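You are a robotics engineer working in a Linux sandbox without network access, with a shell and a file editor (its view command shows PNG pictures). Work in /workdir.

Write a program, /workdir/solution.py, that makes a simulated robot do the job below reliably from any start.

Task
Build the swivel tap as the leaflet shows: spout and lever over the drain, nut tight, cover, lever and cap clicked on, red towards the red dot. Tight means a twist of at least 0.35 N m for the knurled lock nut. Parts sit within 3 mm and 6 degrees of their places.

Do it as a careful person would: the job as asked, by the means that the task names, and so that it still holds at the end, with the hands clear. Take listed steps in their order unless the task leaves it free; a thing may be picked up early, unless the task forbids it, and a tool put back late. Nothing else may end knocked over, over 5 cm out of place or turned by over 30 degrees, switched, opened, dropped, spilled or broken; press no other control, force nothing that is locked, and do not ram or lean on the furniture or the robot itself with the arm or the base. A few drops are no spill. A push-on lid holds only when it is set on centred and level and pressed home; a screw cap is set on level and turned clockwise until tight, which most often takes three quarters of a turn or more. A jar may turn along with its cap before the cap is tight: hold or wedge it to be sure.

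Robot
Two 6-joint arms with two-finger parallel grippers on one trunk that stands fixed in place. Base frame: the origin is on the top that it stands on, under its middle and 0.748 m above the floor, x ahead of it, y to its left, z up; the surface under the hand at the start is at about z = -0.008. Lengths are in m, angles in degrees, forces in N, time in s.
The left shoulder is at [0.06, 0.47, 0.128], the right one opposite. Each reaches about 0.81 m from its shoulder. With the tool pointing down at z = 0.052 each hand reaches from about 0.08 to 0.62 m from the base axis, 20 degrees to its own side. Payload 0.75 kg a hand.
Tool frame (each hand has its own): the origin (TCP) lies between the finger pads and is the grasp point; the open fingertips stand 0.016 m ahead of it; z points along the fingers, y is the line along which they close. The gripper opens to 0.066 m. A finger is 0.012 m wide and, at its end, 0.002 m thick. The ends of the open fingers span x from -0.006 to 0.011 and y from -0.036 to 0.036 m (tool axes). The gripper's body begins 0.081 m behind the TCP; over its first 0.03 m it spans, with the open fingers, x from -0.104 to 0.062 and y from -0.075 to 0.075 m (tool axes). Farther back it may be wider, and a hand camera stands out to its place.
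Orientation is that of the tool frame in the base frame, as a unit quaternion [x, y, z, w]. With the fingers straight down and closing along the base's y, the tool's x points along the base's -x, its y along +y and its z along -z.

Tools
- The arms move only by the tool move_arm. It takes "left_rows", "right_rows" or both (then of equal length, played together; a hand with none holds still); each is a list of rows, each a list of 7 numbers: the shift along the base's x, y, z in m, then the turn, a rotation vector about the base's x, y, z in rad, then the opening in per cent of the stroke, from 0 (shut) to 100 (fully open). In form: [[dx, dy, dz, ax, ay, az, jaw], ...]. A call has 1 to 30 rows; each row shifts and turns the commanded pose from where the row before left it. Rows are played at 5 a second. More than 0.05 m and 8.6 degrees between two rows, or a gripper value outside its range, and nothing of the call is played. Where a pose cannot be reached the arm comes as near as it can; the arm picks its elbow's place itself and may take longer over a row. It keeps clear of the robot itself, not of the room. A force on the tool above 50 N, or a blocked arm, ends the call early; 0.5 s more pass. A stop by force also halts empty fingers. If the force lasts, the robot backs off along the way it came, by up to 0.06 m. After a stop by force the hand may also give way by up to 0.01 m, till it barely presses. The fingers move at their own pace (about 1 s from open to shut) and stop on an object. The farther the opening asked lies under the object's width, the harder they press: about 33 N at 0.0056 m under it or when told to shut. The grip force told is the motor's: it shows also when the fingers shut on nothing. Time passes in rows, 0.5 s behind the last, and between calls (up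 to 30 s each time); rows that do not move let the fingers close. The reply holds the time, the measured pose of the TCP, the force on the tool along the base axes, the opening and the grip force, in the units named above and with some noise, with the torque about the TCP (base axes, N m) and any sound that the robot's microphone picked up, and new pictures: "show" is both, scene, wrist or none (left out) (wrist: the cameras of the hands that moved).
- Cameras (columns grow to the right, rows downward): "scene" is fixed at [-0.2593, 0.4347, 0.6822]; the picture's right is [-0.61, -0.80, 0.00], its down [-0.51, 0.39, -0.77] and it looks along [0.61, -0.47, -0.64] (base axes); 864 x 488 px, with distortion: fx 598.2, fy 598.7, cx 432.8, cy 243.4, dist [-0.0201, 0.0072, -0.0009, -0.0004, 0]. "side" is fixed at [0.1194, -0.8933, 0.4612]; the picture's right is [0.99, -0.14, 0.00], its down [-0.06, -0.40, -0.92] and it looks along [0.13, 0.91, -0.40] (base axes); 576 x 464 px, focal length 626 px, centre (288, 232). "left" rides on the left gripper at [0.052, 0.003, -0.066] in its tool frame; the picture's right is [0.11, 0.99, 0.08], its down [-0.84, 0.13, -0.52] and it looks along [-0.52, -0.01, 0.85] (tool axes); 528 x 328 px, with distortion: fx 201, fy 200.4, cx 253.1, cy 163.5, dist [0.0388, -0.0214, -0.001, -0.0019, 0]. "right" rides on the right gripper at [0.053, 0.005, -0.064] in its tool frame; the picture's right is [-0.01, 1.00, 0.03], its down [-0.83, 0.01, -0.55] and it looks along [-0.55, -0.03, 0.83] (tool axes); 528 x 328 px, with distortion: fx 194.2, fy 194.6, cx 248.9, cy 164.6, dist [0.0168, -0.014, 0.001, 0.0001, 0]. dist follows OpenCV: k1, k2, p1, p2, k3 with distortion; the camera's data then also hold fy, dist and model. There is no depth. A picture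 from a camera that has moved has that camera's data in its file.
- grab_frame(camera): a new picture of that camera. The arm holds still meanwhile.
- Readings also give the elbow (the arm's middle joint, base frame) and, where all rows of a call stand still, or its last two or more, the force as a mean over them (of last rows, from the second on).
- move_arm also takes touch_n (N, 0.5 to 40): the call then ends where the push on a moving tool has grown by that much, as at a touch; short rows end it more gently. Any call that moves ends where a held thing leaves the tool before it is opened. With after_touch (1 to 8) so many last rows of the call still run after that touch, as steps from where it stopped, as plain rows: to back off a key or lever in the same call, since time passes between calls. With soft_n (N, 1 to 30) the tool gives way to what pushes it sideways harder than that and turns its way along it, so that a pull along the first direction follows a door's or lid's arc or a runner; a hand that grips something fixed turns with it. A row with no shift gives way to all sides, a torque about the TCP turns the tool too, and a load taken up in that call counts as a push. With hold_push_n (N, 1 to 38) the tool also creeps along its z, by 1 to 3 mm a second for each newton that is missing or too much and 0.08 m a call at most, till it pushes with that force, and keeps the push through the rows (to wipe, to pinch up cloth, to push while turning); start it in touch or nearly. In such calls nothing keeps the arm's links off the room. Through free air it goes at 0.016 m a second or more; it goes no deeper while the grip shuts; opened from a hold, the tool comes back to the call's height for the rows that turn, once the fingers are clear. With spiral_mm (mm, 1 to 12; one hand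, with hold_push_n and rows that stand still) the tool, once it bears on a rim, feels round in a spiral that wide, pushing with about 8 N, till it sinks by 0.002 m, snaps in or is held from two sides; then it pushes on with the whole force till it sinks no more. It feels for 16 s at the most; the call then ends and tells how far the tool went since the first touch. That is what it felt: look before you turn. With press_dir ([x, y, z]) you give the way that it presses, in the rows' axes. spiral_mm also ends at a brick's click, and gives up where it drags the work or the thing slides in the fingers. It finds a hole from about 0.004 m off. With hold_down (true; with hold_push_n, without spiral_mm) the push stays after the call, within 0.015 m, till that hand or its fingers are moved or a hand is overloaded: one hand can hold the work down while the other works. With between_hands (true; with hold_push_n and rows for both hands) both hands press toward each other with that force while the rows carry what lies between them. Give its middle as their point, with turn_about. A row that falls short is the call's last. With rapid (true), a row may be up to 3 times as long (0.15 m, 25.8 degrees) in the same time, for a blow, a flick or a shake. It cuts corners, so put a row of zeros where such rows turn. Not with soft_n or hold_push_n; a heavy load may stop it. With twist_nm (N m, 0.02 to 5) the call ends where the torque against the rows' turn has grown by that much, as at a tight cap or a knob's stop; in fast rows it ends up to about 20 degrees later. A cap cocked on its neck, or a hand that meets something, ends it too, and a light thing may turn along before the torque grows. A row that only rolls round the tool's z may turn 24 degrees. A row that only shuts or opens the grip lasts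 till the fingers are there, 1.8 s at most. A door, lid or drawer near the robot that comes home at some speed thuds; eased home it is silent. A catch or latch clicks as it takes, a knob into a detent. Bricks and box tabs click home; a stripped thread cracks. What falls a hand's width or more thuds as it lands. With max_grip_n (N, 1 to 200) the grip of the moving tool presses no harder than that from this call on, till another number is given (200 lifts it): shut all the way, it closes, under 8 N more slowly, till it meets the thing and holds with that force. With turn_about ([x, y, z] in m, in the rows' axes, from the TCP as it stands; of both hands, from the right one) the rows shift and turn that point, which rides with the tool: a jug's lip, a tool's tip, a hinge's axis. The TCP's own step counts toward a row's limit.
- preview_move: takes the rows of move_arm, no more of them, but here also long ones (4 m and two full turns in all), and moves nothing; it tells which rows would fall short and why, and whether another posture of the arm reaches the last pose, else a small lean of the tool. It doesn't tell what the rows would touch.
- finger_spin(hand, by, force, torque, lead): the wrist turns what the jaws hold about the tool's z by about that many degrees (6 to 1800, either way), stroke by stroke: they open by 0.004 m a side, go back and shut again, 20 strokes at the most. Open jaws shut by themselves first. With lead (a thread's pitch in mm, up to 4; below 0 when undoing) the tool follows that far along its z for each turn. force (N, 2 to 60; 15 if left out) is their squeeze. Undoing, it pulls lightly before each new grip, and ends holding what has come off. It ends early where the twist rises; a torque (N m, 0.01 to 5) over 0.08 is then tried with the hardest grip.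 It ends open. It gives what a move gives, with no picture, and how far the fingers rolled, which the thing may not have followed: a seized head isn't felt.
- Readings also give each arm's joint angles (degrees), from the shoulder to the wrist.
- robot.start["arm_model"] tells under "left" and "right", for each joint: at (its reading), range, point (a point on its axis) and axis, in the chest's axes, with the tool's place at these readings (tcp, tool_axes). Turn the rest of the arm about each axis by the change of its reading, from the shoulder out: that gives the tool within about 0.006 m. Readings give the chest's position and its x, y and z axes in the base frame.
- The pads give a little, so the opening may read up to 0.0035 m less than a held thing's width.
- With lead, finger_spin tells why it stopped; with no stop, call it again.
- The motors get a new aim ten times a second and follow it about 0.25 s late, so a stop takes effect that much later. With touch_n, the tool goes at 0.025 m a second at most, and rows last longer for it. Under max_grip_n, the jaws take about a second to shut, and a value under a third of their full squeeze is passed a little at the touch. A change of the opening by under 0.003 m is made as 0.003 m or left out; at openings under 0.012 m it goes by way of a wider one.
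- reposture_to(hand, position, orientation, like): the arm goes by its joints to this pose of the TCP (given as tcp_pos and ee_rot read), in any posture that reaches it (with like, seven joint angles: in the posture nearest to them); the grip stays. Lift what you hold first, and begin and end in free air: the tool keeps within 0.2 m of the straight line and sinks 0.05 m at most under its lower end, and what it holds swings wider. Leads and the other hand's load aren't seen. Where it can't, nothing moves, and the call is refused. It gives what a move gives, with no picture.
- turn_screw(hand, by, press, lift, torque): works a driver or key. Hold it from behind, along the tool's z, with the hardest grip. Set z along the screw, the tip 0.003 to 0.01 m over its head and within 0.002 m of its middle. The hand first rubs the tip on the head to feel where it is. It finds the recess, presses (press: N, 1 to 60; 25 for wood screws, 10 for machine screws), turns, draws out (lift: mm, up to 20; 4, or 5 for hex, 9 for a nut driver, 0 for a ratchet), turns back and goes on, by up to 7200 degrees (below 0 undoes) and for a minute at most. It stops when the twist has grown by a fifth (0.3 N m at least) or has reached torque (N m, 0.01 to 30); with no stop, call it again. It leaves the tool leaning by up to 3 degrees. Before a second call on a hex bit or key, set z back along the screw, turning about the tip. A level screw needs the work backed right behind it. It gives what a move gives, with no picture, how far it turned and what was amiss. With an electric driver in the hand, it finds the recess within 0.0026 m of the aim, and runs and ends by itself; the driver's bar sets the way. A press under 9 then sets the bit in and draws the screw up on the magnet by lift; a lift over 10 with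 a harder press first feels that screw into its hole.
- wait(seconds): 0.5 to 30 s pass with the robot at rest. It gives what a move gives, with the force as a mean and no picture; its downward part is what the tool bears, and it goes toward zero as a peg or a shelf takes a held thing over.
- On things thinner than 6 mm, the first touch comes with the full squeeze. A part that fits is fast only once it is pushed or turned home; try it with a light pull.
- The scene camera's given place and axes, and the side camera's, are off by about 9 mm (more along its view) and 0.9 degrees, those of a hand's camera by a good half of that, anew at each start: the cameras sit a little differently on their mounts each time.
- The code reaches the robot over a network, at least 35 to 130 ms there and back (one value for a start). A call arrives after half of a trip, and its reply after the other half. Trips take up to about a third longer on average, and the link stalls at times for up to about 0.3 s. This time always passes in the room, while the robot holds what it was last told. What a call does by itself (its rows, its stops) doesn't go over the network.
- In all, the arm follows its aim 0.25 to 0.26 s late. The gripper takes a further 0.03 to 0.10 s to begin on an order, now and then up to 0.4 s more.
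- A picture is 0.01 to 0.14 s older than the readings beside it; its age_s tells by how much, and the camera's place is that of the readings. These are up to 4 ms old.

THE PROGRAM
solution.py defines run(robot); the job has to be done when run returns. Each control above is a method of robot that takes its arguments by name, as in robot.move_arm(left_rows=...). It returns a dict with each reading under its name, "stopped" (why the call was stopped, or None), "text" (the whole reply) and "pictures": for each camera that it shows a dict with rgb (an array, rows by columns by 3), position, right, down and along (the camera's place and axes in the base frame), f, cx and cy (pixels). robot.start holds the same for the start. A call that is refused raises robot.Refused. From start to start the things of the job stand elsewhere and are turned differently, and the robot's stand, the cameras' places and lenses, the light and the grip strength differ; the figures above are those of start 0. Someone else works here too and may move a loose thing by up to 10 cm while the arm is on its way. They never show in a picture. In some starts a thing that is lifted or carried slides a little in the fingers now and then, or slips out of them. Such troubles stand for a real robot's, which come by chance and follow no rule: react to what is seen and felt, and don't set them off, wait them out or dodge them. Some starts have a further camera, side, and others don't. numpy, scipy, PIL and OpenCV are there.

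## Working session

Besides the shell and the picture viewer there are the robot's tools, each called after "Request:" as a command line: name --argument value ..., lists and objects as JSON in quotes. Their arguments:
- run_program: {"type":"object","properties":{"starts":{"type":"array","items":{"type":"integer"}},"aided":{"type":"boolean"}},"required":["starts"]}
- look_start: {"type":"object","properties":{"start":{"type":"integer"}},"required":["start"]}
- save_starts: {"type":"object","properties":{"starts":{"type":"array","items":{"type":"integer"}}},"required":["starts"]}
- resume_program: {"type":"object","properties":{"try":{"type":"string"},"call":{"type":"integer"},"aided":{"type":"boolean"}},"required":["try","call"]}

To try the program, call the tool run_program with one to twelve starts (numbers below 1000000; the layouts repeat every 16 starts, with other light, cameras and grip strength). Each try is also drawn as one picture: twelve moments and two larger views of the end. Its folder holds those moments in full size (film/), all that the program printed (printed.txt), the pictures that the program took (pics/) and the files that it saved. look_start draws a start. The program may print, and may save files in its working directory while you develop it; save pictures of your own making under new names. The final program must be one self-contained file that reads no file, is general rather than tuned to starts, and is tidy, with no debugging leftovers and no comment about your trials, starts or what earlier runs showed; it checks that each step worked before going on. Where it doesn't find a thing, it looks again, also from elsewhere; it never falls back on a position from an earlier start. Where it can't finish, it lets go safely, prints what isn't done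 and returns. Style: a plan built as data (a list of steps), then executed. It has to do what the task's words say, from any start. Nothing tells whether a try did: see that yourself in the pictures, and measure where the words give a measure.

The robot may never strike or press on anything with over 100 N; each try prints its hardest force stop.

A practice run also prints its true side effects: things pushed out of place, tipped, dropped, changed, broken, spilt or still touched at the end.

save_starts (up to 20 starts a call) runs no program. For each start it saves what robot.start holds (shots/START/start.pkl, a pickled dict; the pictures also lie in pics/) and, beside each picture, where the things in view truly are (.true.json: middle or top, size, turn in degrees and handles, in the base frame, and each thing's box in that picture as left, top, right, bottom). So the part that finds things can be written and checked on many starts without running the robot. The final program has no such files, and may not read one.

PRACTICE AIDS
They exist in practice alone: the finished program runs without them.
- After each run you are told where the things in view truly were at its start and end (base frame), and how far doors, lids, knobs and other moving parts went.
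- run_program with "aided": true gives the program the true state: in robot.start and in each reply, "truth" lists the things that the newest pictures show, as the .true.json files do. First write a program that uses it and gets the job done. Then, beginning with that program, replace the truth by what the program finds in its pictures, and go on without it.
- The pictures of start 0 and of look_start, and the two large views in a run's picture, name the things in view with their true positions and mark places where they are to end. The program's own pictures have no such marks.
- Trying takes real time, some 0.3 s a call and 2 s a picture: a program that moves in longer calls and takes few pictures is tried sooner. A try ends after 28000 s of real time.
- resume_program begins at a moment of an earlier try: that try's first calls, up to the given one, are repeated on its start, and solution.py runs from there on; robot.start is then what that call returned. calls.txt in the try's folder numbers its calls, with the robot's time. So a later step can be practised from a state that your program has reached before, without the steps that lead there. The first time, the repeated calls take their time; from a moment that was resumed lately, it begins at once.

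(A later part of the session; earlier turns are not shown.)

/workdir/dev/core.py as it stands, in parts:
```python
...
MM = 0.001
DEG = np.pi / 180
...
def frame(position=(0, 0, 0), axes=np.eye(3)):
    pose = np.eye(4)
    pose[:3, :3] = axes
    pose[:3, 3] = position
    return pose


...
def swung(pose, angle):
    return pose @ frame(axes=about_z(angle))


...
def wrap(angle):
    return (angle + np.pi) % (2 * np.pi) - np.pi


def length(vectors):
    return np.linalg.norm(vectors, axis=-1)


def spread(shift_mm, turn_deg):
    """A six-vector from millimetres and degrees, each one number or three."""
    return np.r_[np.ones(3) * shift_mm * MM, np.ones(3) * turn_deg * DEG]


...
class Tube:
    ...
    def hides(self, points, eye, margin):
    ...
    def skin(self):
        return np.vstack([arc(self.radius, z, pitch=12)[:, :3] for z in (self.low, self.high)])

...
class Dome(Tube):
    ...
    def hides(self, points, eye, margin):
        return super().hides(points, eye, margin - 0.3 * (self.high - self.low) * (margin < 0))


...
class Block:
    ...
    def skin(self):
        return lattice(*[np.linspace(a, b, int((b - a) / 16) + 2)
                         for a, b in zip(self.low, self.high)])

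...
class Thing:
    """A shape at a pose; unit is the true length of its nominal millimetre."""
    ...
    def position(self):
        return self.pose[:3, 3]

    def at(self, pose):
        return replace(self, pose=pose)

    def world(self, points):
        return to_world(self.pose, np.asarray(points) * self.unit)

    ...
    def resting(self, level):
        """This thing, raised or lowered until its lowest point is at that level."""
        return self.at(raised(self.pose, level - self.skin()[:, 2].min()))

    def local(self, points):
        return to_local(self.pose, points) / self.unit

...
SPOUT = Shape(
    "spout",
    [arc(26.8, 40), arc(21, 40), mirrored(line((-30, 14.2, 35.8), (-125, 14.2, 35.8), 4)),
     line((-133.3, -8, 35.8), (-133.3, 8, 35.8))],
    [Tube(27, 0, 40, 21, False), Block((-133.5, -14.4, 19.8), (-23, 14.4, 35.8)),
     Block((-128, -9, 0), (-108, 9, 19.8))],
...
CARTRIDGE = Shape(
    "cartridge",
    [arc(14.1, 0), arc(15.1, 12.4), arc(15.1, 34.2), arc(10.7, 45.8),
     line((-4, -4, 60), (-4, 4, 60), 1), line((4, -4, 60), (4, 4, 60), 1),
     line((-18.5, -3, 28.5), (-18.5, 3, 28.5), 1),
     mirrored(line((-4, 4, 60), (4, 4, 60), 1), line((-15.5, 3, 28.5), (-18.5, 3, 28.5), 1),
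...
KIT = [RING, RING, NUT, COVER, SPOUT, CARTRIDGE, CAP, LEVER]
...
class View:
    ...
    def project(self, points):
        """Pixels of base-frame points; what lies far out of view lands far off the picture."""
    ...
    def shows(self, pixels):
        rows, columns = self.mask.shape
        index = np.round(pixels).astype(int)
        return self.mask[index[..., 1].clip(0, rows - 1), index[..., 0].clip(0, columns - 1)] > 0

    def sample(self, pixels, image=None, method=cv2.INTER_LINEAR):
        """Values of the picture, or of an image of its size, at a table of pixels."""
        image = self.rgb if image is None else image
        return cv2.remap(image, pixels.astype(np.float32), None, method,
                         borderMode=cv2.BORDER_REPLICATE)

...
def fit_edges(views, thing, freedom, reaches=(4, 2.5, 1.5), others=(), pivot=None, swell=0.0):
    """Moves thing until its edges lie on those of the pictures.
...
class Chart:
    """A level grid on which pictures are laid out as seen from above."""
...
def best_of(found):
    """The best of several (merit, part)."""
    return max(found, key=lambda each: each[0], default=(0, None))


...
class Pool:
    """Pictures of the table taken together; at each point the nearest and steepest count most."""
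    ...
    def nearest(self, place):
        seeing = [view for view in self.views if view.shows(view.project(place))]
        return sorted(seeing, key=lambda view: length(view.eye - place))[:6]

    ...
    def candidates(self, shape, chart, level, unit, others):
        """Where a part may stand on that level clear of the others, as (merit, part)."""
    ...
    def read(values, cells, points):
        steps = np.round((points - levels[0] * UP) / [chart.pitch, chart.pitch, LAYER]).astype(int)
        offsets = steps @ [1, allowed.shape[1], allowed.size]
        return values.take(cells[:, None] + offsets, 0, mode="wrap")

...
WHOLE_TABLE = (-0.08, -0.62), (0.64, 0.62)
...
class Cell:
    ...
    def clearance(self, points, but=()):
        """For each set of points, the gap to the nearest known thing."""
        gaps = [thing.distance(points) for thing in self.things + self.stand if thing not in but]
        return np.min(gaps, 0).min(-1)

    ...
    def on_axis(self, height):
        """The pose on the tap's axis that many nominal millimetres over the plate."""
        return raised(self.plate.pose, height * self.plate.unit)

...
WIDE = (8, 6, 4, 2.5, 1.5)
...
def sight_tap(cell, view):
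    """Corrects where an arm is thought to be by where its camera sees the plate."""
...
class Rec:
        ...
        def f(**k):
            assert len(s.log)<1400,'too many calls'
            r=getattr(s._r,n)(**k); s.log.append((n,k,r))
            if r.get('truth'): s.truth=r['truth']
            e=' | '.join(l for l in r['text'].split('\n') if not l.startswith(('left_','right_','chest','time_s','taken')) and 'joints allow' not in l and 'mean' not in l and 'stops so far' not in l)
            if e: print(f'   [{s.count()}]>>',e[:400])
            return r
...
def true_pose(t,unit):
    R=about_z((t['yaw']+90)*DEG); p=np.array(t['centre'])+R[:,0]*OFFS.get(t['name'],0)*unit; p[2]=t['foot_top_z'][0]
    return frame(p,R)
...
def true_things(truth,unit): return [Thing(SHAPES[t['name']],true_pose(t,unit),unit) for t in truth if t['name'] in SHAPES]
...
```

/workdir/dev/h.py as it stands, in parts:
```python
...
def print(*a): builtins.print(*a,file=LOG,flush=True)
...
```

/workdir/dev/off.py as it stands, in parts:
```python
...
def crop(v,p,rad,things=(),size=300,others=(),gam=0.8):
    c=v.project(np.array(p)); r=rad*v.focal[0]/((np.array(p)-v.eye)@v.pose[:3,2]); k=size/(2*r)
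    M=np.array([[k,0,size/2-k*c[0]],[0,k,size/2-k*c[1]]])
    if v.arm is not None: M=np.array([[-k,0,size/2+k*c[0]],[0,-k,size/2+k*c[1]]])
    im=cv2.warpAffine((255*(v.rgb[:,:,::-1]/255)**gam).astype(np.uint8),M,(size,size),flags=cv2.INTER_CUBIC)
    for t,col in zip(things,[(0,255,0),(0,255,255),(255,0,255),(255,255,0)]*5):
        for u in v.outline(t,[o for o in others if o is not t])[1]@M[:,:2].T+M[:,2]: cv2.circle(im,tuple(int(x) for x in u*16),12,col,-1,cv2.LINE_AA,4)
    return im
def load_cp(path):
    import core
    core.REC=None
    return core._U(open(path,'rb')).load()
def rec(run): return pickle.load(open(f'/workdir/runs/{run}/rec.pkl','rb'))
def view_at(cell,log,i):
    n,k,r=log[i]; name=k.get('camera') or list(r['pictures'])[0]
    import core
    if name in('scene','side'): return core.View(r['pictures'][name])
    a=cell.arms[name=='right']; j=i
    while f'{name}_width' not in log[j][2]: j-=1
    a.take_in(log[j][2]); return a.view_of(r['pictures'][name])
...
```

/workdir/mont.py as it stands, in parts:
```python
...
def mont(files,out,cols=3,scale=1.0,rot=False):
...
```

```bash
cd /workdir && sed -n '1,/^class Fit/p' src/30_vision.py; sed -n '/^class Tube/,$p' src/20_shapes.py; cat mont.py
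```

```text
# ---------------------------------------------------------------- pictures

class View:
    """A picture with its lens, the camera's pose and a mask of the pixels free of fingers."""

    def __init__(self, picture):
        self.rgb = np.asarray(picture["rgb"])[..., :3].astype(np.float32)
        self.focal = np.array([picture["f"], picture.get("fy", picture["f"])])
        self.centre = np.array([picture["cx"], picture["cy"]])
        self.distortion = np.array(picture.get("dist", np.zeros(5)), float)
        axes = np.array([picture["right"], picture["down"], picture["along"]]).T
        self.pose = frame(picture["position"], turn(turn_of(axes)))
        self.mask = np.zeros(self.rgb.shape[:2], np.uint8)
        self.mask[3:-3, 3:-3] = 1
        self.arm = self.joints = self.width = None

    @property
    def eye(self):
        return self.pose[:3, 3]

    @cached_property
    def grain(self):
        """The contrast of the edges that show where there are none."""
        pixels = lattice(np.arange(10, 500, 20), np.arange(10, 300, 20))
        contrast = self.nearest_edges(pixels, np.tile([0.6, 0.8], (len(pixels), 1)), 1.5)[1]
        return np.percentile(contrast, 60)

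    def project(self, points):
        """Pixels of base-frame points; what lies far out of view lands far off the picture."""
        local = to_local(self.pose, points)
        depth = np.maximum(local[..., 2], 0.1 * length(local) + 1e-9)
        x, y = local[..., 0] / depth, local[..., 1] / depth
        k1, k2, p1, p2, k3 = self.distortion
        square = np.minimum(x * x + y * y, 3.0)
        gain = 1 + square * (k1 + square * (k2 + square * k3))
        bent = np.stack([x * gain + 2 * p1 * x * y + p2 * (square + 2 * x * x),
                         y * gain + p1 * (square + 2 * y * y) + 2 * p2 * x * y], -1)
        return bent * self.focal + self.centre

    def shows(self, pixels):
        rows, columns = self.mask.shape
        index = np.round(pixels).astype(int)
        return self.mask[index[..., 1].clip(0, rows - 1), index[..., 0].clip(0, columns - 1)] > 0

    def sample(self, pixels, image=None, method=cv2.INTER_LINEAR):
        """Values of the picture, or of an image of its size, at a table of pixels."""
        image = self.rgb if image is None else image
        return cv2.remap(image, pixels.astype(np.float32), None, method,
                         borderMode=cv2.BORDER_REPLICATE)

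    def mask_fingers(self, tool):
        for outline in finger_outlines(self.width):
            polygon = np.round(self.project(to_world(tool, outline))).astype(np.int32)
            cv2.fillPoly(self.mask, [polygon], 0)
            cv2.polylines(self.mask, [polygon], True, 0, 5)

    def outline(self, thing, others=()):
        """Points, pixels and picture normals of the edges of thing that should show here."""
        points, tangents = thing.edges(self.eye, others)
        pixels = self.project(points)
        along = self.project(points + tangents * 0.1 * MM) - pixels
        normals = along[:, ::-1] * [1, -1] / (length(along)[:, None] + 1e-12)
        shown = self.shows(pixels)
        return points[shown], pixels[shown], normals[shown]

    def nearest_edges(self, pixels, normals, reach):
        """Offset along each normal to the likeliest colour edge, and that edge's contrast."""
        offsets = np.arange(-reach - 1.5, reach + 1.6, 0.5)
        across = pixels[:, None] + normals[:, None] * offsets[:, None]
        along = (normals[:, ::-1] * [-1, 1])[:, None]
        profile = sum(self.sample(across + side * along, method=cv2.INTER_CUBIC)
                      for side in (-1, 0, 1)) / 3
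        slope = length(profile[:, 4:] + profile[:, 3:-1] - profile[:, 1:-3] - profile[:, :-4]) / 3
        before, here, after, offsets = slope[:, :-2], slope[:, 1:-1], slope[:, 2:], offsets[3:-3]
        merit = here * (here >= before) * (here >= after) * np.exp(-(offsets / reach) ** 2)
        best = np.arange(len(pixels)), merit.argmax(1)
        bend = np.minimum(before[best] - 2 * here[best] + after[best], -1e-6)
        fine = (0.25 * (before[best] - after[best]) / bend).clip(-0.5, 0.5)
        return offsets[best[1]] + fine, here[best] * (merit[best] > 0)


@dataclass
class Fit:
class Tube:
    """An upright cylinder, hollow if it has a bore."""
    radius: float
    low: float
    high: float
    bore: float = 0.0
    outlined: bool = True

    def outline(self, eye):
        distance = length(eye[:2])
        if not self.outlined or distance < 1.3 * self.radius:
            return []
        sides = np.arctan2(eye[1], eye[0]) + np.array([-1, 1]) * np.arccos(self.radius / distance)
        feet = self.radius * np.stack([np.cos(sides), np.sin(sides)], 1)
        return [line((*foot, self.low + 1), (*foot, self.high - 1)) for foot in feet]

    def hides(self, points, eye, margin):
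        way = eye - points
        a = (way[:, :2] ** 2).sum(1) + 1e-9
        b = (way[:, :2] * points[:, :2]).sum(1)

        def crossing(radius):
            root = np.sqrt(np.maximum(b * b - a * ((points[:, :2] ** 2).sum(1) - radius ** 2), 0))
            return (-b - root) / a, (-b + root) / a

        enter, leave = crossing(self.radius + margin)
        first, last = slab_span(points[:, 2], way[:, 2], self.low - margin, self.high + margin)
        enter, leave = np.maximum(enter, first).clip(0, 1), np.minimum(leave, last).clip(0, 1)
        hidden = leave > enter
        if self.bore > max(margin, 0):
            first, last = crossing(self.bore - margin)
            hidden &= (enter < first) | (leave > last)
        return hidden

    def skin(self):
        return np.vstack([arc(self.radius, z, pitch=12)[:, :3] for z in (self.low, self.high)])

    def distance(self, points):
        out = length(points[..., :2]) - self.radius
        over = np.maximum(points[..., 2] - self.high, self.low - points[..., 2])
        return np.hypot(out.clip(0), over.clip(0)) + np.maximum(out, over).clip(None, 0)


class Dome(Tube):
    """A tube whose outside is rounded off all the way from low to high."""

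    def outline(self, eye):
        bend = self.high - self.low
        rim = arc(self.radius - bend, self.low, pitch=1.5)
        outward = rim[:, :2] / (self.radius - bend)
        out, over = outward @ eye[:2] - self.radius + bend, eye[2] - self.low
        slope = np.arctan2(over, out) - np.arccos((bend / np.hypot(over, out)).clip(0, 1))
        rim[:, :3] += bend * np.c_[outward * np.cos(slope)[:, None], np.sin(slope)]
        return [rim[slope > 0]]

    def hides(self, points, eye, margin):
        return super().hides(points, eye, margin - 0.3 * (self.high - self.low) * (margin < 0))


@dataclass
class Block:
    """A box between two corners."""
    low: tuple
    high: tuple

    def outline(self, eye):
        return []

    def hides(self, points, eye, margin):
        low, high = np.subtract(self.low, margin), np.add(self.high, margin)
        first, last = slab_span(points, eye - points, low, high)
        return last.min(1).clip(0, 1) > first.max(1).clip(0, 1)

    def skin(self):
        return lattice(*[np.linspace(a, b, int((b - a) / 16) + 2)
                         for a, b in zip(self.low, self.high)])

    def distance(self, points):
        out = np.maximum(points - self.high, self.low - points)
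        return length(out.clip(0)) + out.max(-1).clip(None, 0)


@dataclass
class Grip:
    """How a part is held: across this width, the fingertips this far above its underside.

    A heavy arm is held by its flat sides, so far out from the axis that the part balances.
    """
    width: float
    tips: float
    out: float = 0.0


@dataclass(eq=False)
class Shape:
    """A part stands on its origin; its arm, handle or lug points along -x. Keyed: not round.

    The edges of the underside count only where it has tipped over. Reflections make a glossy
    part look larger or smaller than it is, by about the share swell.
    """
    name: str
    edges: list
    solids: list
    grip: Grip = None
    keyed: bool = False
    underside: list = ()
    swell: float = 0.0

    @property
    def height(self):
        return max(solid.skin()[:, 2].max() for solid in self.solids)

    def skin(self):
        return np.vstack([solid.skin() for solid in self.solids])


@dataclass(eq=False)
class Thing:
    """A shape at a pose; unit is the true length of its nominal millimetre."""
    shape: Shape
    pose: np.ndarray
    unit: float

    @property
    def position(self):
        return self.pose[:3, 3]

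    def at(self, pose):
        return replace(self, pose=pose)

    def world(self, points):
        return to_world(self.pose, np.asarray(points) * self.unit)

    def skin(self):
        return self.world(self.shape.skin())

    @property
    def middle(self):
        return self.skin().mean(0)

    @property
    def upright(self):
        return lean(self.pose) < 1 * DEG

    def resting(self, level):
        """This thing, raised or lowered until its lowest point is at that level."""
        return self.at(raised(self.pose, level - self.skin()[:, 2].min()))

    def local(self, points):
        return to_local(self.pose, points) / self.unit

    def hides(self, points, eye, margin):
        points, eye = self.local(points), self.local(eye)
        hidden = np.zeros(len(points), bool)
        for solid in self.shape.solids:
            hidden |= solid.hides(points, eye, margin)
        return hidden

    def distance(self, points):
        points = self.local(points)
        return np.min([solid.distance(points) for solid in self.shape.solids], 0) * self.unit

    def edges(self, eye, others=()):
        """Points and tangents of the edges that can be seen from eye."""
        outlines = [edge for solid in self.shape.solids for edge in solid.outline(self.local(eye))]
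        underside = self.shape.underside if lean(self.pose) > 45 * DEG else ()
        edges = np.vstack([*self.shape.edges, *outlines, *underside])
        points = self.world(edges[:, :3])
        hidden = self.hides(points, eye, -0.3)
        for other in others:
            hidden |= other.hides(points, eye, 1.0) & (other.distance(points) > 1.5 * MM)
            hidden |= other.hides(points, eye, -0.3)
        return points[~hidden], edges[~hidden, 3:] @ self.pose[:3, :3].T


PLATE_THICKNESS = 10.0
DOT = np.array([-20.0, 48.0, 0.2])
DRAIN = np.array([-118.0, 0.0, 2.0])

PLATE = Shape(
    "plate",
    [mirrored(line((-155, 69.5, 0), (44, 69.5, 0), 5), arc(8.8, DOT[2], *DOT[:2])),
     line((-159.6, -64, 0), (-159.6, 64, 0), 5), line((49, -64, 0), (49, 64, 0), 5),
     arc(14.7, DRAIN[2], DRAIN[0], pitch=3), arc(21.9, 0.5, DRAIN[0], pitch=4),
     arc(26.9, 35.8, pitch=4), arc(15.5, 102.5, span=(-160, 160))],
    [Block((-159.6, -69.5, -PLATE_THICKNESS), (49, 69.5, 0)), Tube(33, 0, 4, outlined=False),
     Tube(26.9, 0, 35.8, outlined=False), Tube(20.45, 36, 88), Tube(18, 88, 102.5, 15.5, False)])
RING = Shape(
    "slide ring", [arc(27, 7.7), arc(21, 7.7), arc(27, 0.5), arc(21, 0.5)], [Tube(27, 0, 7.7, 21)],
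    Grip(54, 1))
SPOUT = Shape(
    "spout",
    [arc(26.8, 40), arc(21, 40), mirrored(line((-30, 14.2, 35.8), (-125, 14.2, 35.8), 4)),
     line((-133.3, -8, 35.8), (-133.3, 8, 35.8))],
    [Tube(27, 0, 40, 21, False), Block((-133.5, -14.4, 19.8), (-23, 14.4, 35.8)),
     Block((-128, -9, 0), (-108, 9, 19.8))],
    Grip(28.8, 17, out=46), keyed=True,
    underside=[arc(26.8, 0), arc(21, 0), arc(10, 1, -118), line((27, 0, 1), (27, 0, 39)),
               mirrored(line((-30, 14.2, 19.8), (-125, 14.2, 19.8), 3))])
CARTRIDGE = Shape(
    "cartridge",
    [arc(14.1, 0), arc(15.1, 12.4), arc(15.1, 34.2), arc(10.7, 45.8),
     line((-4, -4, 60), (-4, 4, 60), 1), line((4, -4, 60), (4, 4, 60), 1),
     line((-18.5, -3, 28.5), (-18.5, 3, 28.5), 1),
     mirrored(line((-4, 4, 60), (4, 4, 60), 1), line((-15.5, 3, 28.5), (-18.5, 3, 28.5), 1),
              line((-4, 4, 47), (-4, 4, 59), 1.5), line((4, 4, 47), (4, 4, 59), 1.5),
              line((-18.5, 3, 22), (-18.5, 3, 28), 1.5))],
    [Tube(15.1, 3, 34.2), Tube(10.7, 34.2, 45.8), Block((-4, -4, 45.8), (4, 4, 60)),
     Block((-18.5, -3, 21), (-15, 3, 28.5)), Tube(14.1, 0, 3, outlined=False)],
    Grip(21, 35.5), keyed=True)
NUT = Shape(
    "lock nut", [arc(22.6, 15), arc(10.75, 15, pitch=1.5), arc(22.6, 0)],
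    [Tube(22.6, 0, 15, 18), Tube(20, 12.2, 15, 10.75, False)], Grip(46, 1.5),
    underside=[arc(18, 0)])
COVER = Shape(
    "cover", [arc(26.5, 0), arc(11, 25, pitch=1.2)],
    [Tube(26.5, 0, 18.2, 24), Dome(26.5, 18.2, 24.4, 11)], Grip(54, 3),
    underside=[arc(24, 0)], swell=0.02)
LEVER = Shape(
    "lever",
    [arc(22.9, 22, span=(-140, 140)), arc(25, 19.6, span=(-140, 140), pitch=4), arc(25, 0),
     arc(3.9, 26.3, pitch=1.5), mirrored(line((-25, 11.3, 21.8), (-81, 11.3, 21), 3)),
     line((-87.2, -7, 21), (-87.2, 7, 21))],
    [Tube(25, 0, 19.6), Tube(22.9, 19.6, 22, outlined=False), Tube(3, 22, 28, outlined=False),
     Block((-87.2, -11.9, 15), (-22, 11.9, 21))],
    Grip(50, 3), keyed=True, swell=0.02,
    underside=[arc(4.8, 0, pitch=1.5), mirrored(line((-26, 11.6, 15), (-81, 11.6, 15), 3))])
CAP = Shape(
    "cap",
    [arc(9.45, 8.2, pitch=1.5), arc(9.5, 0, pitch=1.5), line((-7.5, 0, 9.4), (7.5, 0, 9.4), 0.8)],
    [Tube(9.5, 0, 8.2), Tube(6, 8.2, 9.5, outlined=False)], Grip(19, 1), keyed=True,
    underside=[arc(4, 0, pitch=1)], swell=0.07)
KIT = [RING, RING, NUT, COVER, SPOUT, CARTRIDGE, CAP, LEVER]


def hand_skin(width):
    """Points on the fingers, the camera, the gripper's body and the wrist, in the tool frame."""
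    finger = np.vstack([lattice(np.linspace(0.356 * z - 7, 12.4 - 0.19 * z, 3),
                                [0, min(9.5 - 0.467 * z, 35)], [z])
                        for z in (16, 8, 0, -10, -25, -40, -60)]) + [0, width / 2 / MM, 0]
    blocks = [Block((35, -22, -80), (75, 22, -58)), Block((-104, -75, -96), (62, 75, -81))]
    wrist = [arc(45, z, pitch=30)[:, :3] for z in (-130, -170, -210, -240)]
    return np.vstack([finger, finger * [1, -1, 1], *[b.skin() for b in blocks], *wrist]) * MM


def finger_blocks(width):
    """Both fingers as solids in the tool frame."""
    y = width / 2 / MM
    spans = [(z, sorted([side * y, side * (y + 9.5 - 0.467 * z)]))
             for z in (6, -6, -20, -36, -54) for side in (-1, 1)]
    blocks = [Block((0.356 * z - 7, low, z), (12.4 - 0.19 * z, high, 0.87 * z + 11))
              for z, (low, high) in spans]
    return Shape("fingers", [], blocks)


def finger_shape(width):
    """The straight outlines of both fingers in the tool frame, at an opening of width metres."""
    y = width / 2 / MM
    edges = [line((9.54, y + 0.53, 14), (17.0, y + 18.73, -25), 1.5)]
    if width > 25 * MM:
        edges += [line((8, y - 0.2, 15), (0, y - 0.2, 15), 1.3),
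                  line((-1, y - 0.2, 15), (-18.8, y + 4.66, -35), 1.8)]
    return Shape("fingers", [mirrored(*edges)], [])


def finger_outlines(width):
    """Polygons in the tool frame that cover the fingers as their own camera sees them."""
    corners = np.array([(-23.5, 6, -48), (-1, -0.2, 15), (9.2, -0.2, 15), (19.5, 25.5, -39),
                        (21, 70, -38), (-10, 70, -60)]) * MM + [0, width / 2, 0]
    outline = np.vstack([np.linspace(a, b, 12) for a, b in zip(corners, corners[1:])])
    return outline, outline * [1, -1, 1]


import sys, cv2, numpy as np
def mont(files,out,cols=3,scale=1.0,rot=False):
    ims=[cv2.imread(f) if isinstance(f,str) else f for f in files]
    if rot: ims=[cv2.rotate(i,cv2.ROTATE_180) for i in ims]
    ims=[cv2.resize(i,None,fx=scale,fy=scale,interpolation=cv2.INTER_CUBIC if scale>1 else cv2.INTER_AREA) for i in ims]
    for f,i in zip(files,ims):
        if isinstance(f,str): cv2.putText(i,f.split('/')[-1][:-4],(3,12),0,0.45,(0,255,255),1)
    h=max(i.shape[0] for i in ims); w=max(i.shape[1] for i in ims)
    rows=(len(ims)+cols-1)//cols
    M=np.zeros((rows*h,cols*w,3),np.uint8)
    for k,i in enumerate(ims): M[k//cols*h:k//cols*h+i.shape[0],k%cols*w:k%cols*w+i.shape[1]]=i
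    cv2.imwrite(out,M)
if __name__=='__main__':
    mont(sys.argv[4:],'/workdir/pics/m.png',int(sys.argv[1]),float(sys.argv[2]),sys.argv[3]=='r')
```

```bash
cd /workdir/dev && ls ../runs/063_start500/*.pkl ../runs/063_start511/*.pkl ../runs/063_start510/*.pkl | tr '\n' ' '; grep stock ../runs/063_start500/log.txt; cat > t81.py <<'E'
from off import *
from core import *
ims=[]
log=rec('063_start500'); 
cp=sorted(glob.glob('../runs/063_start500/cp_*.pkl'),key=lambda f:int(f.split('_')[-1][:-4]))[-1]
c=load_cp(cp)[0]
part=[p for p in c.loose if p.shape is CARTRIDGE][0]
for i in (216,218):
    v=view_at(c,log,i); ims+=[crop(v,part.middle,0.05),crop(v,part.middle,0.05,[part])]
log=rec('063_start511'); 
cp=sorted(glob.glob('../runs/063_start511/cp_*.pkl'),key=lambda f:int(f.split('_')[-1][:-4]))[-1]
c=load_cp(cp)[0]
nut=c.built[-1].at(c.on_axis(96.6))
for i in (410,418):
    v=sight_tap(c,view_at(c,log,i)); ims+=[crop(v,nut.middle,0.045),crop(v,nut.middle,0.045,[nut],others=c.built[:-1])]
mont(ims,'../pics/m.png',4)
E
python3 t81.py
```

```text
../runs/063_start500/cp_115.pkl ../runs/063_start500/cp_165.pkl ../runs/063_start500/cp_211.pkl ../runs/063_start500/cp_65.pkl ../runs/063_start500/drop_309.pkl ../runs/063_start500/drop_401.pkl ../runs/063_start500/drop_467.pkl ../runs/063_start500/drop_533.pkl ../runs/063_start500/drop_599.pkl ../runs/063_start500/rec.pkl ../runs/063_start510/cp_117.pkl ../runs/063_start510/cp_247.pkl ../runs/063_start510/cp_296.pkl ../runs/063_start510/cp_338.pkl ../runs/063_start510/cp_373.pkl ../runs/063_start510/cp_68.pkl ../runs/063_start510/drop_142.pkl ../runs/063_start510/drop_151.pkl ../runs/063_start510/drop_160.pkl ../runs/063_start510/drop_196.pkl ../runs/063_start510/rec.pkl ../runs/063_start511/cp_114.pkl ../runs/063_start511/cp_221.pkl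 ../runs/063_start511/cp_259.pkl ../runs/063_start511/cp_308.pkl ../runs/063_start511/cp_349.pkl ../runs/063_start511/cp_67.pkl ../runs/063_start511/drop_138.pkl ../runs/063_start511/drop_174.pkl ../runs/063_start511/rec.pkl [64] stock slide ring 0.689 true-est [-1.  2.  3.] yaw -0 tilt 0
[64] stock slide ring 0.629 true-est [1. 3. 3.] yaw 0 tilt 0
[64] stock lock nut 0.561 true-est [1. 2. 3.] yaw -0 tilt 0
[64] stock cover 0.524 true-est [-0.  2.  3.] yaw 0 tilt 0
[64] stock spout 0.603 true-est [-1.  1.  3.] yaw 1 tilt 0
[64] stock cartridge 0.36 true-est [-0.  3.  3.] yaw -175 tilt 0
[64] stock cap 0.529 true-est [0. 3. 3.] yaw -2 tilt 0
[64] stock lever 0.658 true-est [-1.  2.  3.] yaw -1 tilt 0
[0] tap left plate [-0.3 1.2 -0.8 | -0.0 -0.0 -0.0] 0.89/149 lean 0.0 
[0] tap left plate [0.2 0.1 -0.3 | -0.0 -0.0 -0.0] 0.85/152 lean 0.0 
```

View /workdir/pics/m.png

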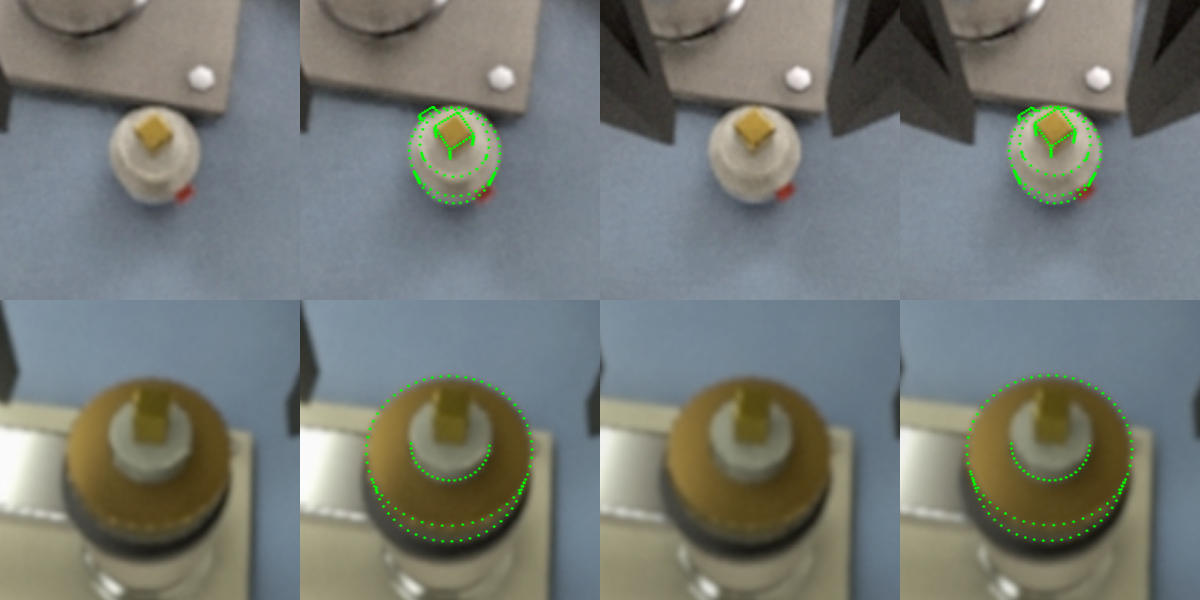

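```bash
cd /workdir/dev && nproc && free -g | head -2 && cat > x82.py <<'E'
# extracts (cell, view, thing) samples by replaying recorded runs' survey + picks
from off import *
import core,re,os,io,contextlib
from core import *
from multiprocessing import Pool as MP
def job(r):
    name=r.split('/')[-1]
    L=open(r+'/log.txt').read().split('\n'); log=rec(name)
    cps=sorted((int(f.split('_')[-1][:-4]),f) for f in glob.glob(r+'/cp_*.pkl'))
    out=[]
    for l in L:
        m=re.match(r'\[(\d+)\] measure cartridge',l)
        if m:
            i=int(m[1]); c=load_cp([f for k,f in cps if k<i][-1])[0]
            v=view_at(c,log,i); T=[t for t in log[i][2]['truth'] if t['name']=='tap cartridge']
            if not T or T[0]['tilt']>3: continue
            t=Thing(CARTRIDGE,true_pose(T[0],c.plate.unit),c.plate.unit).resting(c.level)
            f=fit_edges([v],t,spread((3,3,1),(.05,.05,1)),WIDE,[c.plate],frame(t.position)); t=f.thing
            yaws=np.arange(0,360,5)*DEG
            lugs=np.array([t.at(swung(t.pose,y)).world([(-17.3,-1,26.5),(-17.3,1,26.5)]) for y in yaws])
            rgb=v.sample(v.project(lugs)); red=(rgb@[1,-2,1]/(rgb.sum(-1)+60)).mean(1)
            hid=t.hides(lugs.mean(1),v.eye,0.5)|~v.shows(v.project(lugs.mean(1)))
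            k=red.argmax(); e=t.local(v.eye)
            out.append(f'{name} {i} sh {f.share:.2f} az {np.arctan2(e[1],-e[0])/DEG:5.0f} hid {int(hid[0])} nh {hid.sum()} red {red[0]:.3f} max {red[k]:.3f} at {wrap(yaws[k])/DEG:4.0f} else {red[6:-5].max():.3f} med {np.median(red):.3f}')
    return out
R=[r for r in sorted(glob.glob('../runs/05[0-3]_*')+glob.glob('../runs/06[13]_*')) if os.path.exists(r+'/rec.pkl') and 'DONE find' in open(r+'/log.txt').read()]
with MP(4) as p:
    o=sum(p.map(job,R),[])
for l in sorted(o,key=lambda l:abs(float(l.split()[5]))): print(l)
E
timeout 550 python3 x82.py
```

```text
2
               total        used        free      shared  buff/cache   available
Mem:               3           0           3           0           0           3
053_start317 732 sh 0.90 az    13 hid 1 nh 27 red 0.301 max 0.301 at    0 else -0.012 med -0.020
053_start317 734 sh 0.81 az    16 hid 1 nh 32 red 0.362 max 0.362 at    0 else -0.011 med -0.018
053_start315 195 sh 0.70 az    19 hid 1 nh 32 red 0.383 max 0.383 at    0 else -0.015 med -0.029
053_start315 197 sh 0.69 az    19 hid 1 nh 35 red 0.349 max 0.349 at    0 else -0.012 med -0.028
061_start411 198 sh 0.84 az    25 hid 1 nh 33 red 0.253 max 0.253 at    0 else 0.034 med 0.024
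061_start411 200 sh 0.79 az    27 hid 1 nh 35 red 0.239 max 0.240 at    5 else 0.033 med 0.020
063_start500 216 sh 0.71 az    37 hid 1 nh 29 red 0.233 max 0.233 at    0 else 0.011 med 0.000
053_start318 286 sh 0.76 az    39 hid 1 nh 35 red 0.338 max 0.356 at    5 else 0.009 med -0.001
063_start500 218 sh 0.81 az    40 hid 1 nh 32 red 0.253 max 0.253 at    0 else 0.013 med 0.001
053_start318 284 sh 0.81 az    41 hid 1 nh 33 red 0.317 max 0.317 at    0 else 0.008 med 0.001
061_start406 218 sh 0.85 az   -49 hid 1 nh 35 red 0.250 max 0.254 at   -5 else 0.012 med -0.013
061_start406 220 sh 0.89 az   -51 hid 1 nh 36 red 0.254 max 0.267 at   -5 else 0.011 med -0.016
063_start510 299 sh 0.82 az    52 hid 1 nh 32 red 0.394 max 0.394 at    0 else -0.023 med -0.037
063_start510 301 sh 0.86 az    53 hid 1 nh 35 red 0.435 max 0.439 at    5 else -0.027 med -0.036
061_start415 227 sh 0.82 az   -54 hid 1 nh 37 red 0.331 max 0.335 at   -5 else -0.019 med -0.024
061_start408 206 sh 0.81 az   -55 hid 1 nh 34 red 0.311 max 0.311 at    0 else -0.026 med -0.052
053_start319 209 sh 0.79 az   -59 hid 1 nh 36 red 0.208 max 0.208 at    5 else -0.040 med -0.067
061_start415 225 sh 0.78 az   -59 hid 1 nh 36 red 0.316 max 0.321 at   -5 else -0.017 med -0.024
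061_start408 208 sh 0.85 az   -60 hid 1 nh 37 red 0.315 max 0.322 at   -5 else -0.026 med -0.053
053_start319 207 sh 0.80 az   -62 hid 1 nh 36 red 0.200 max 0.201 at   -5 else -0.040 med -0.065
063_start511 265 sh 0.77 az   -71 hid 1 nh 36 red 0.353 max 0.353 at    0 else 0.017 med -0.010
061_start407 209 sh 0.85 az   -72 hid 1 nh 36 red 0.307 max 0.321 at   -5 else 0.002 med -0.040
061_start407 211 sh 0.86 az   -72 hid 1 nh 36 red 0.339 max 0.344 at    5 else -0.002 med -0.046
061_start409 216 sh 0.82 az   -72 hid 1 nh 37 red 0.189 max 0.267 at   10 else -0.007 med -0.033
061_start409 214 sh 0.85 az   -73 hid 1 nh 36 red 0.185 max 0.221 at    5 else -0.011 med -0.030
063_start511 263 sh 0.77 az   -74 hid 1 nh 36 red 0.308 max 0.319 at   -5 else 0.009 med -0.011
053_start313 199 sh 0.91 az   -76 hid 1 nh 36 red 0.153 max 0.195 at   10 else 0.006 med 0.002
053_start313 201 sh 0.81 az   -80 hid 1 nh 37 red 0.133 max 0.239 at   10 else 0.007 med 0.003
061_start410 208 sh 0.89 az   -80 hid 1 nh 37 red 0.337 max 0.337 at    0 else 0.001 med -0.021
061_start410 206 sh 0.84 az   -82 hid 1 nh 35 red 0.330 max 0.330 at    0 else 0.001 med -0.018
053_start314 201 sh 0.81 az   -92 hid 1 nh 35 red 0.370 max 0.370 at    0 else -0.013 med -0.028
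053_start314 199 sh 0.79 az   -97 hid 1 nh 33 red 0.284 max 0.286 at    5 else -0.008 med -0.029
053_start322 220 sh 0.80 az  -113 hid 1 nh 29 red 0.106 max 0.106 at    0 else 0.024 med 0.002
053_start322 222 sh 0.88 az  -113 hid 1 nh 30 red 0.084 max 0.084 at    0 else 0.029 med -0.001
061_start412 241 sh 0.86 az   147 hid 1 nh 30 red -0.031 max -0.015 at  140 else -0.015 med -0.027
061_start412 239 sh 0.87 az   148 hid 1 nh 28 red -0.007 max -0.007 at    0 else -0.013 med -0.024
053_start316 204 sh 0.91 az   150 hid 1 nh 28 red 0.030 max 0.030 at    0 else 0.007 med -0.009
053_start316 206 sh 0.83 az   151 hid 1 nh 30 red -0.011 max 0.007 at  175 else 0.007 med -0.009
```

```bash
cd /workdir/dev && cat > x83.py <<'E'
from off import *
import core,re,os
from core import *
core.trace=lambda *a:None
from multiprocessing import Pool as MP
def job(r):
    name=r.split('/')[-1]; log=rec(name)
    k,f=sorted((int(f.split('_')[-1][:-4]),f) for f in glob.glob(r+'/cp_*.pkl'))[0]
    c=load_cp(f)[0]; views=[view_at(c,log,i) for i in range(1,k+1) if log[i][0]=='grab_frame' and log[i][1]['camera'] in('left','right')]
    T={}
    for e in log[:k+1]:
        for t in true_things(e[2].get('truth') or [],c.plate.unit): T[(t.shape.name,*t.position[:2].round(2))]=t
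    del log
    pool,chart=Pool(views),Chart(*WHOLE_TABLE,2*MM); out=[name]; loose=c.loose; c.loose=[]
    for shape in KIT:
        found=list(pool.candidates(shape,chart,c.level,c.plate.unit,c.things+c.stand))
        ok=lambda p:any(t.shape is shape and length((t.position-p.position)[:2])<0.012 for t in T.values())
        g=best_of([x for x in found if ok(x[1])]); b=best_of([x for x in found if not ok(x[1])])
        cl=lambda p:c.clearance(p.skin())/MM if p else 99
        if g[1] is None or b[0]>g[0]-0.12 or cl(g[1])<8: out.append(f'{shape.name} {g[0]:.2f}({cl(g[1]):.0f}) vs {b[0]:.2f}({cl(b[1]):.0f}) {b[1].position[:2].round(2) if b[1] else ""};')
        if shape is SPOUT and b[0]>g[0]: mont([crop(v,b[1].middle,0.15,[b[1]]) for v in pool.nearest(b[1].middle)[:3]],f'../pics/fs_{name}.png',3)
        if g[1]: c.loose.append(g[1])
    return ' '.join(out)
R=[r for r in sorted(glob.glob('../runs/053_*')+glob.glob('../runs/06[13]_*')) if os.path.exists(r+'/rec.pkl') and 'DONE find' in open(r+'/log.txt').read()]
with MP(2) as p:
    for l in p.imap(job,R[::-1]): print(l,flush=True)
E
timeout 570 python3 x83.py; cd ..; python3 mont.py 1 1 n pics/fs_063*.png
```

```text
063_start511 spout 0.48(80) vs 0.56(-15) [0.04 0.6 ];
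063_start510 spout 0.45(74) vs 0.56(-15) [ 0.   -0.59];
063_start500 lever 0.66(5) vs 0.24(81) [0.58 0.02];
061_start415
061_start412
061_start411
061_start410
061_start409
061_start408
061_start407
061_start406 lever 0.41(5) vs 0.24(92) [0.56 0.18];
053_start322 lever 0.39(5) vs 0.23(-9) [0.44 0.26];
053_start319
053_start318
053_start317
053_start316
053_start315
053_start314 lever 0.36(39) vs 0.30(364) [ 0.6  -0.56];
053_start313
```

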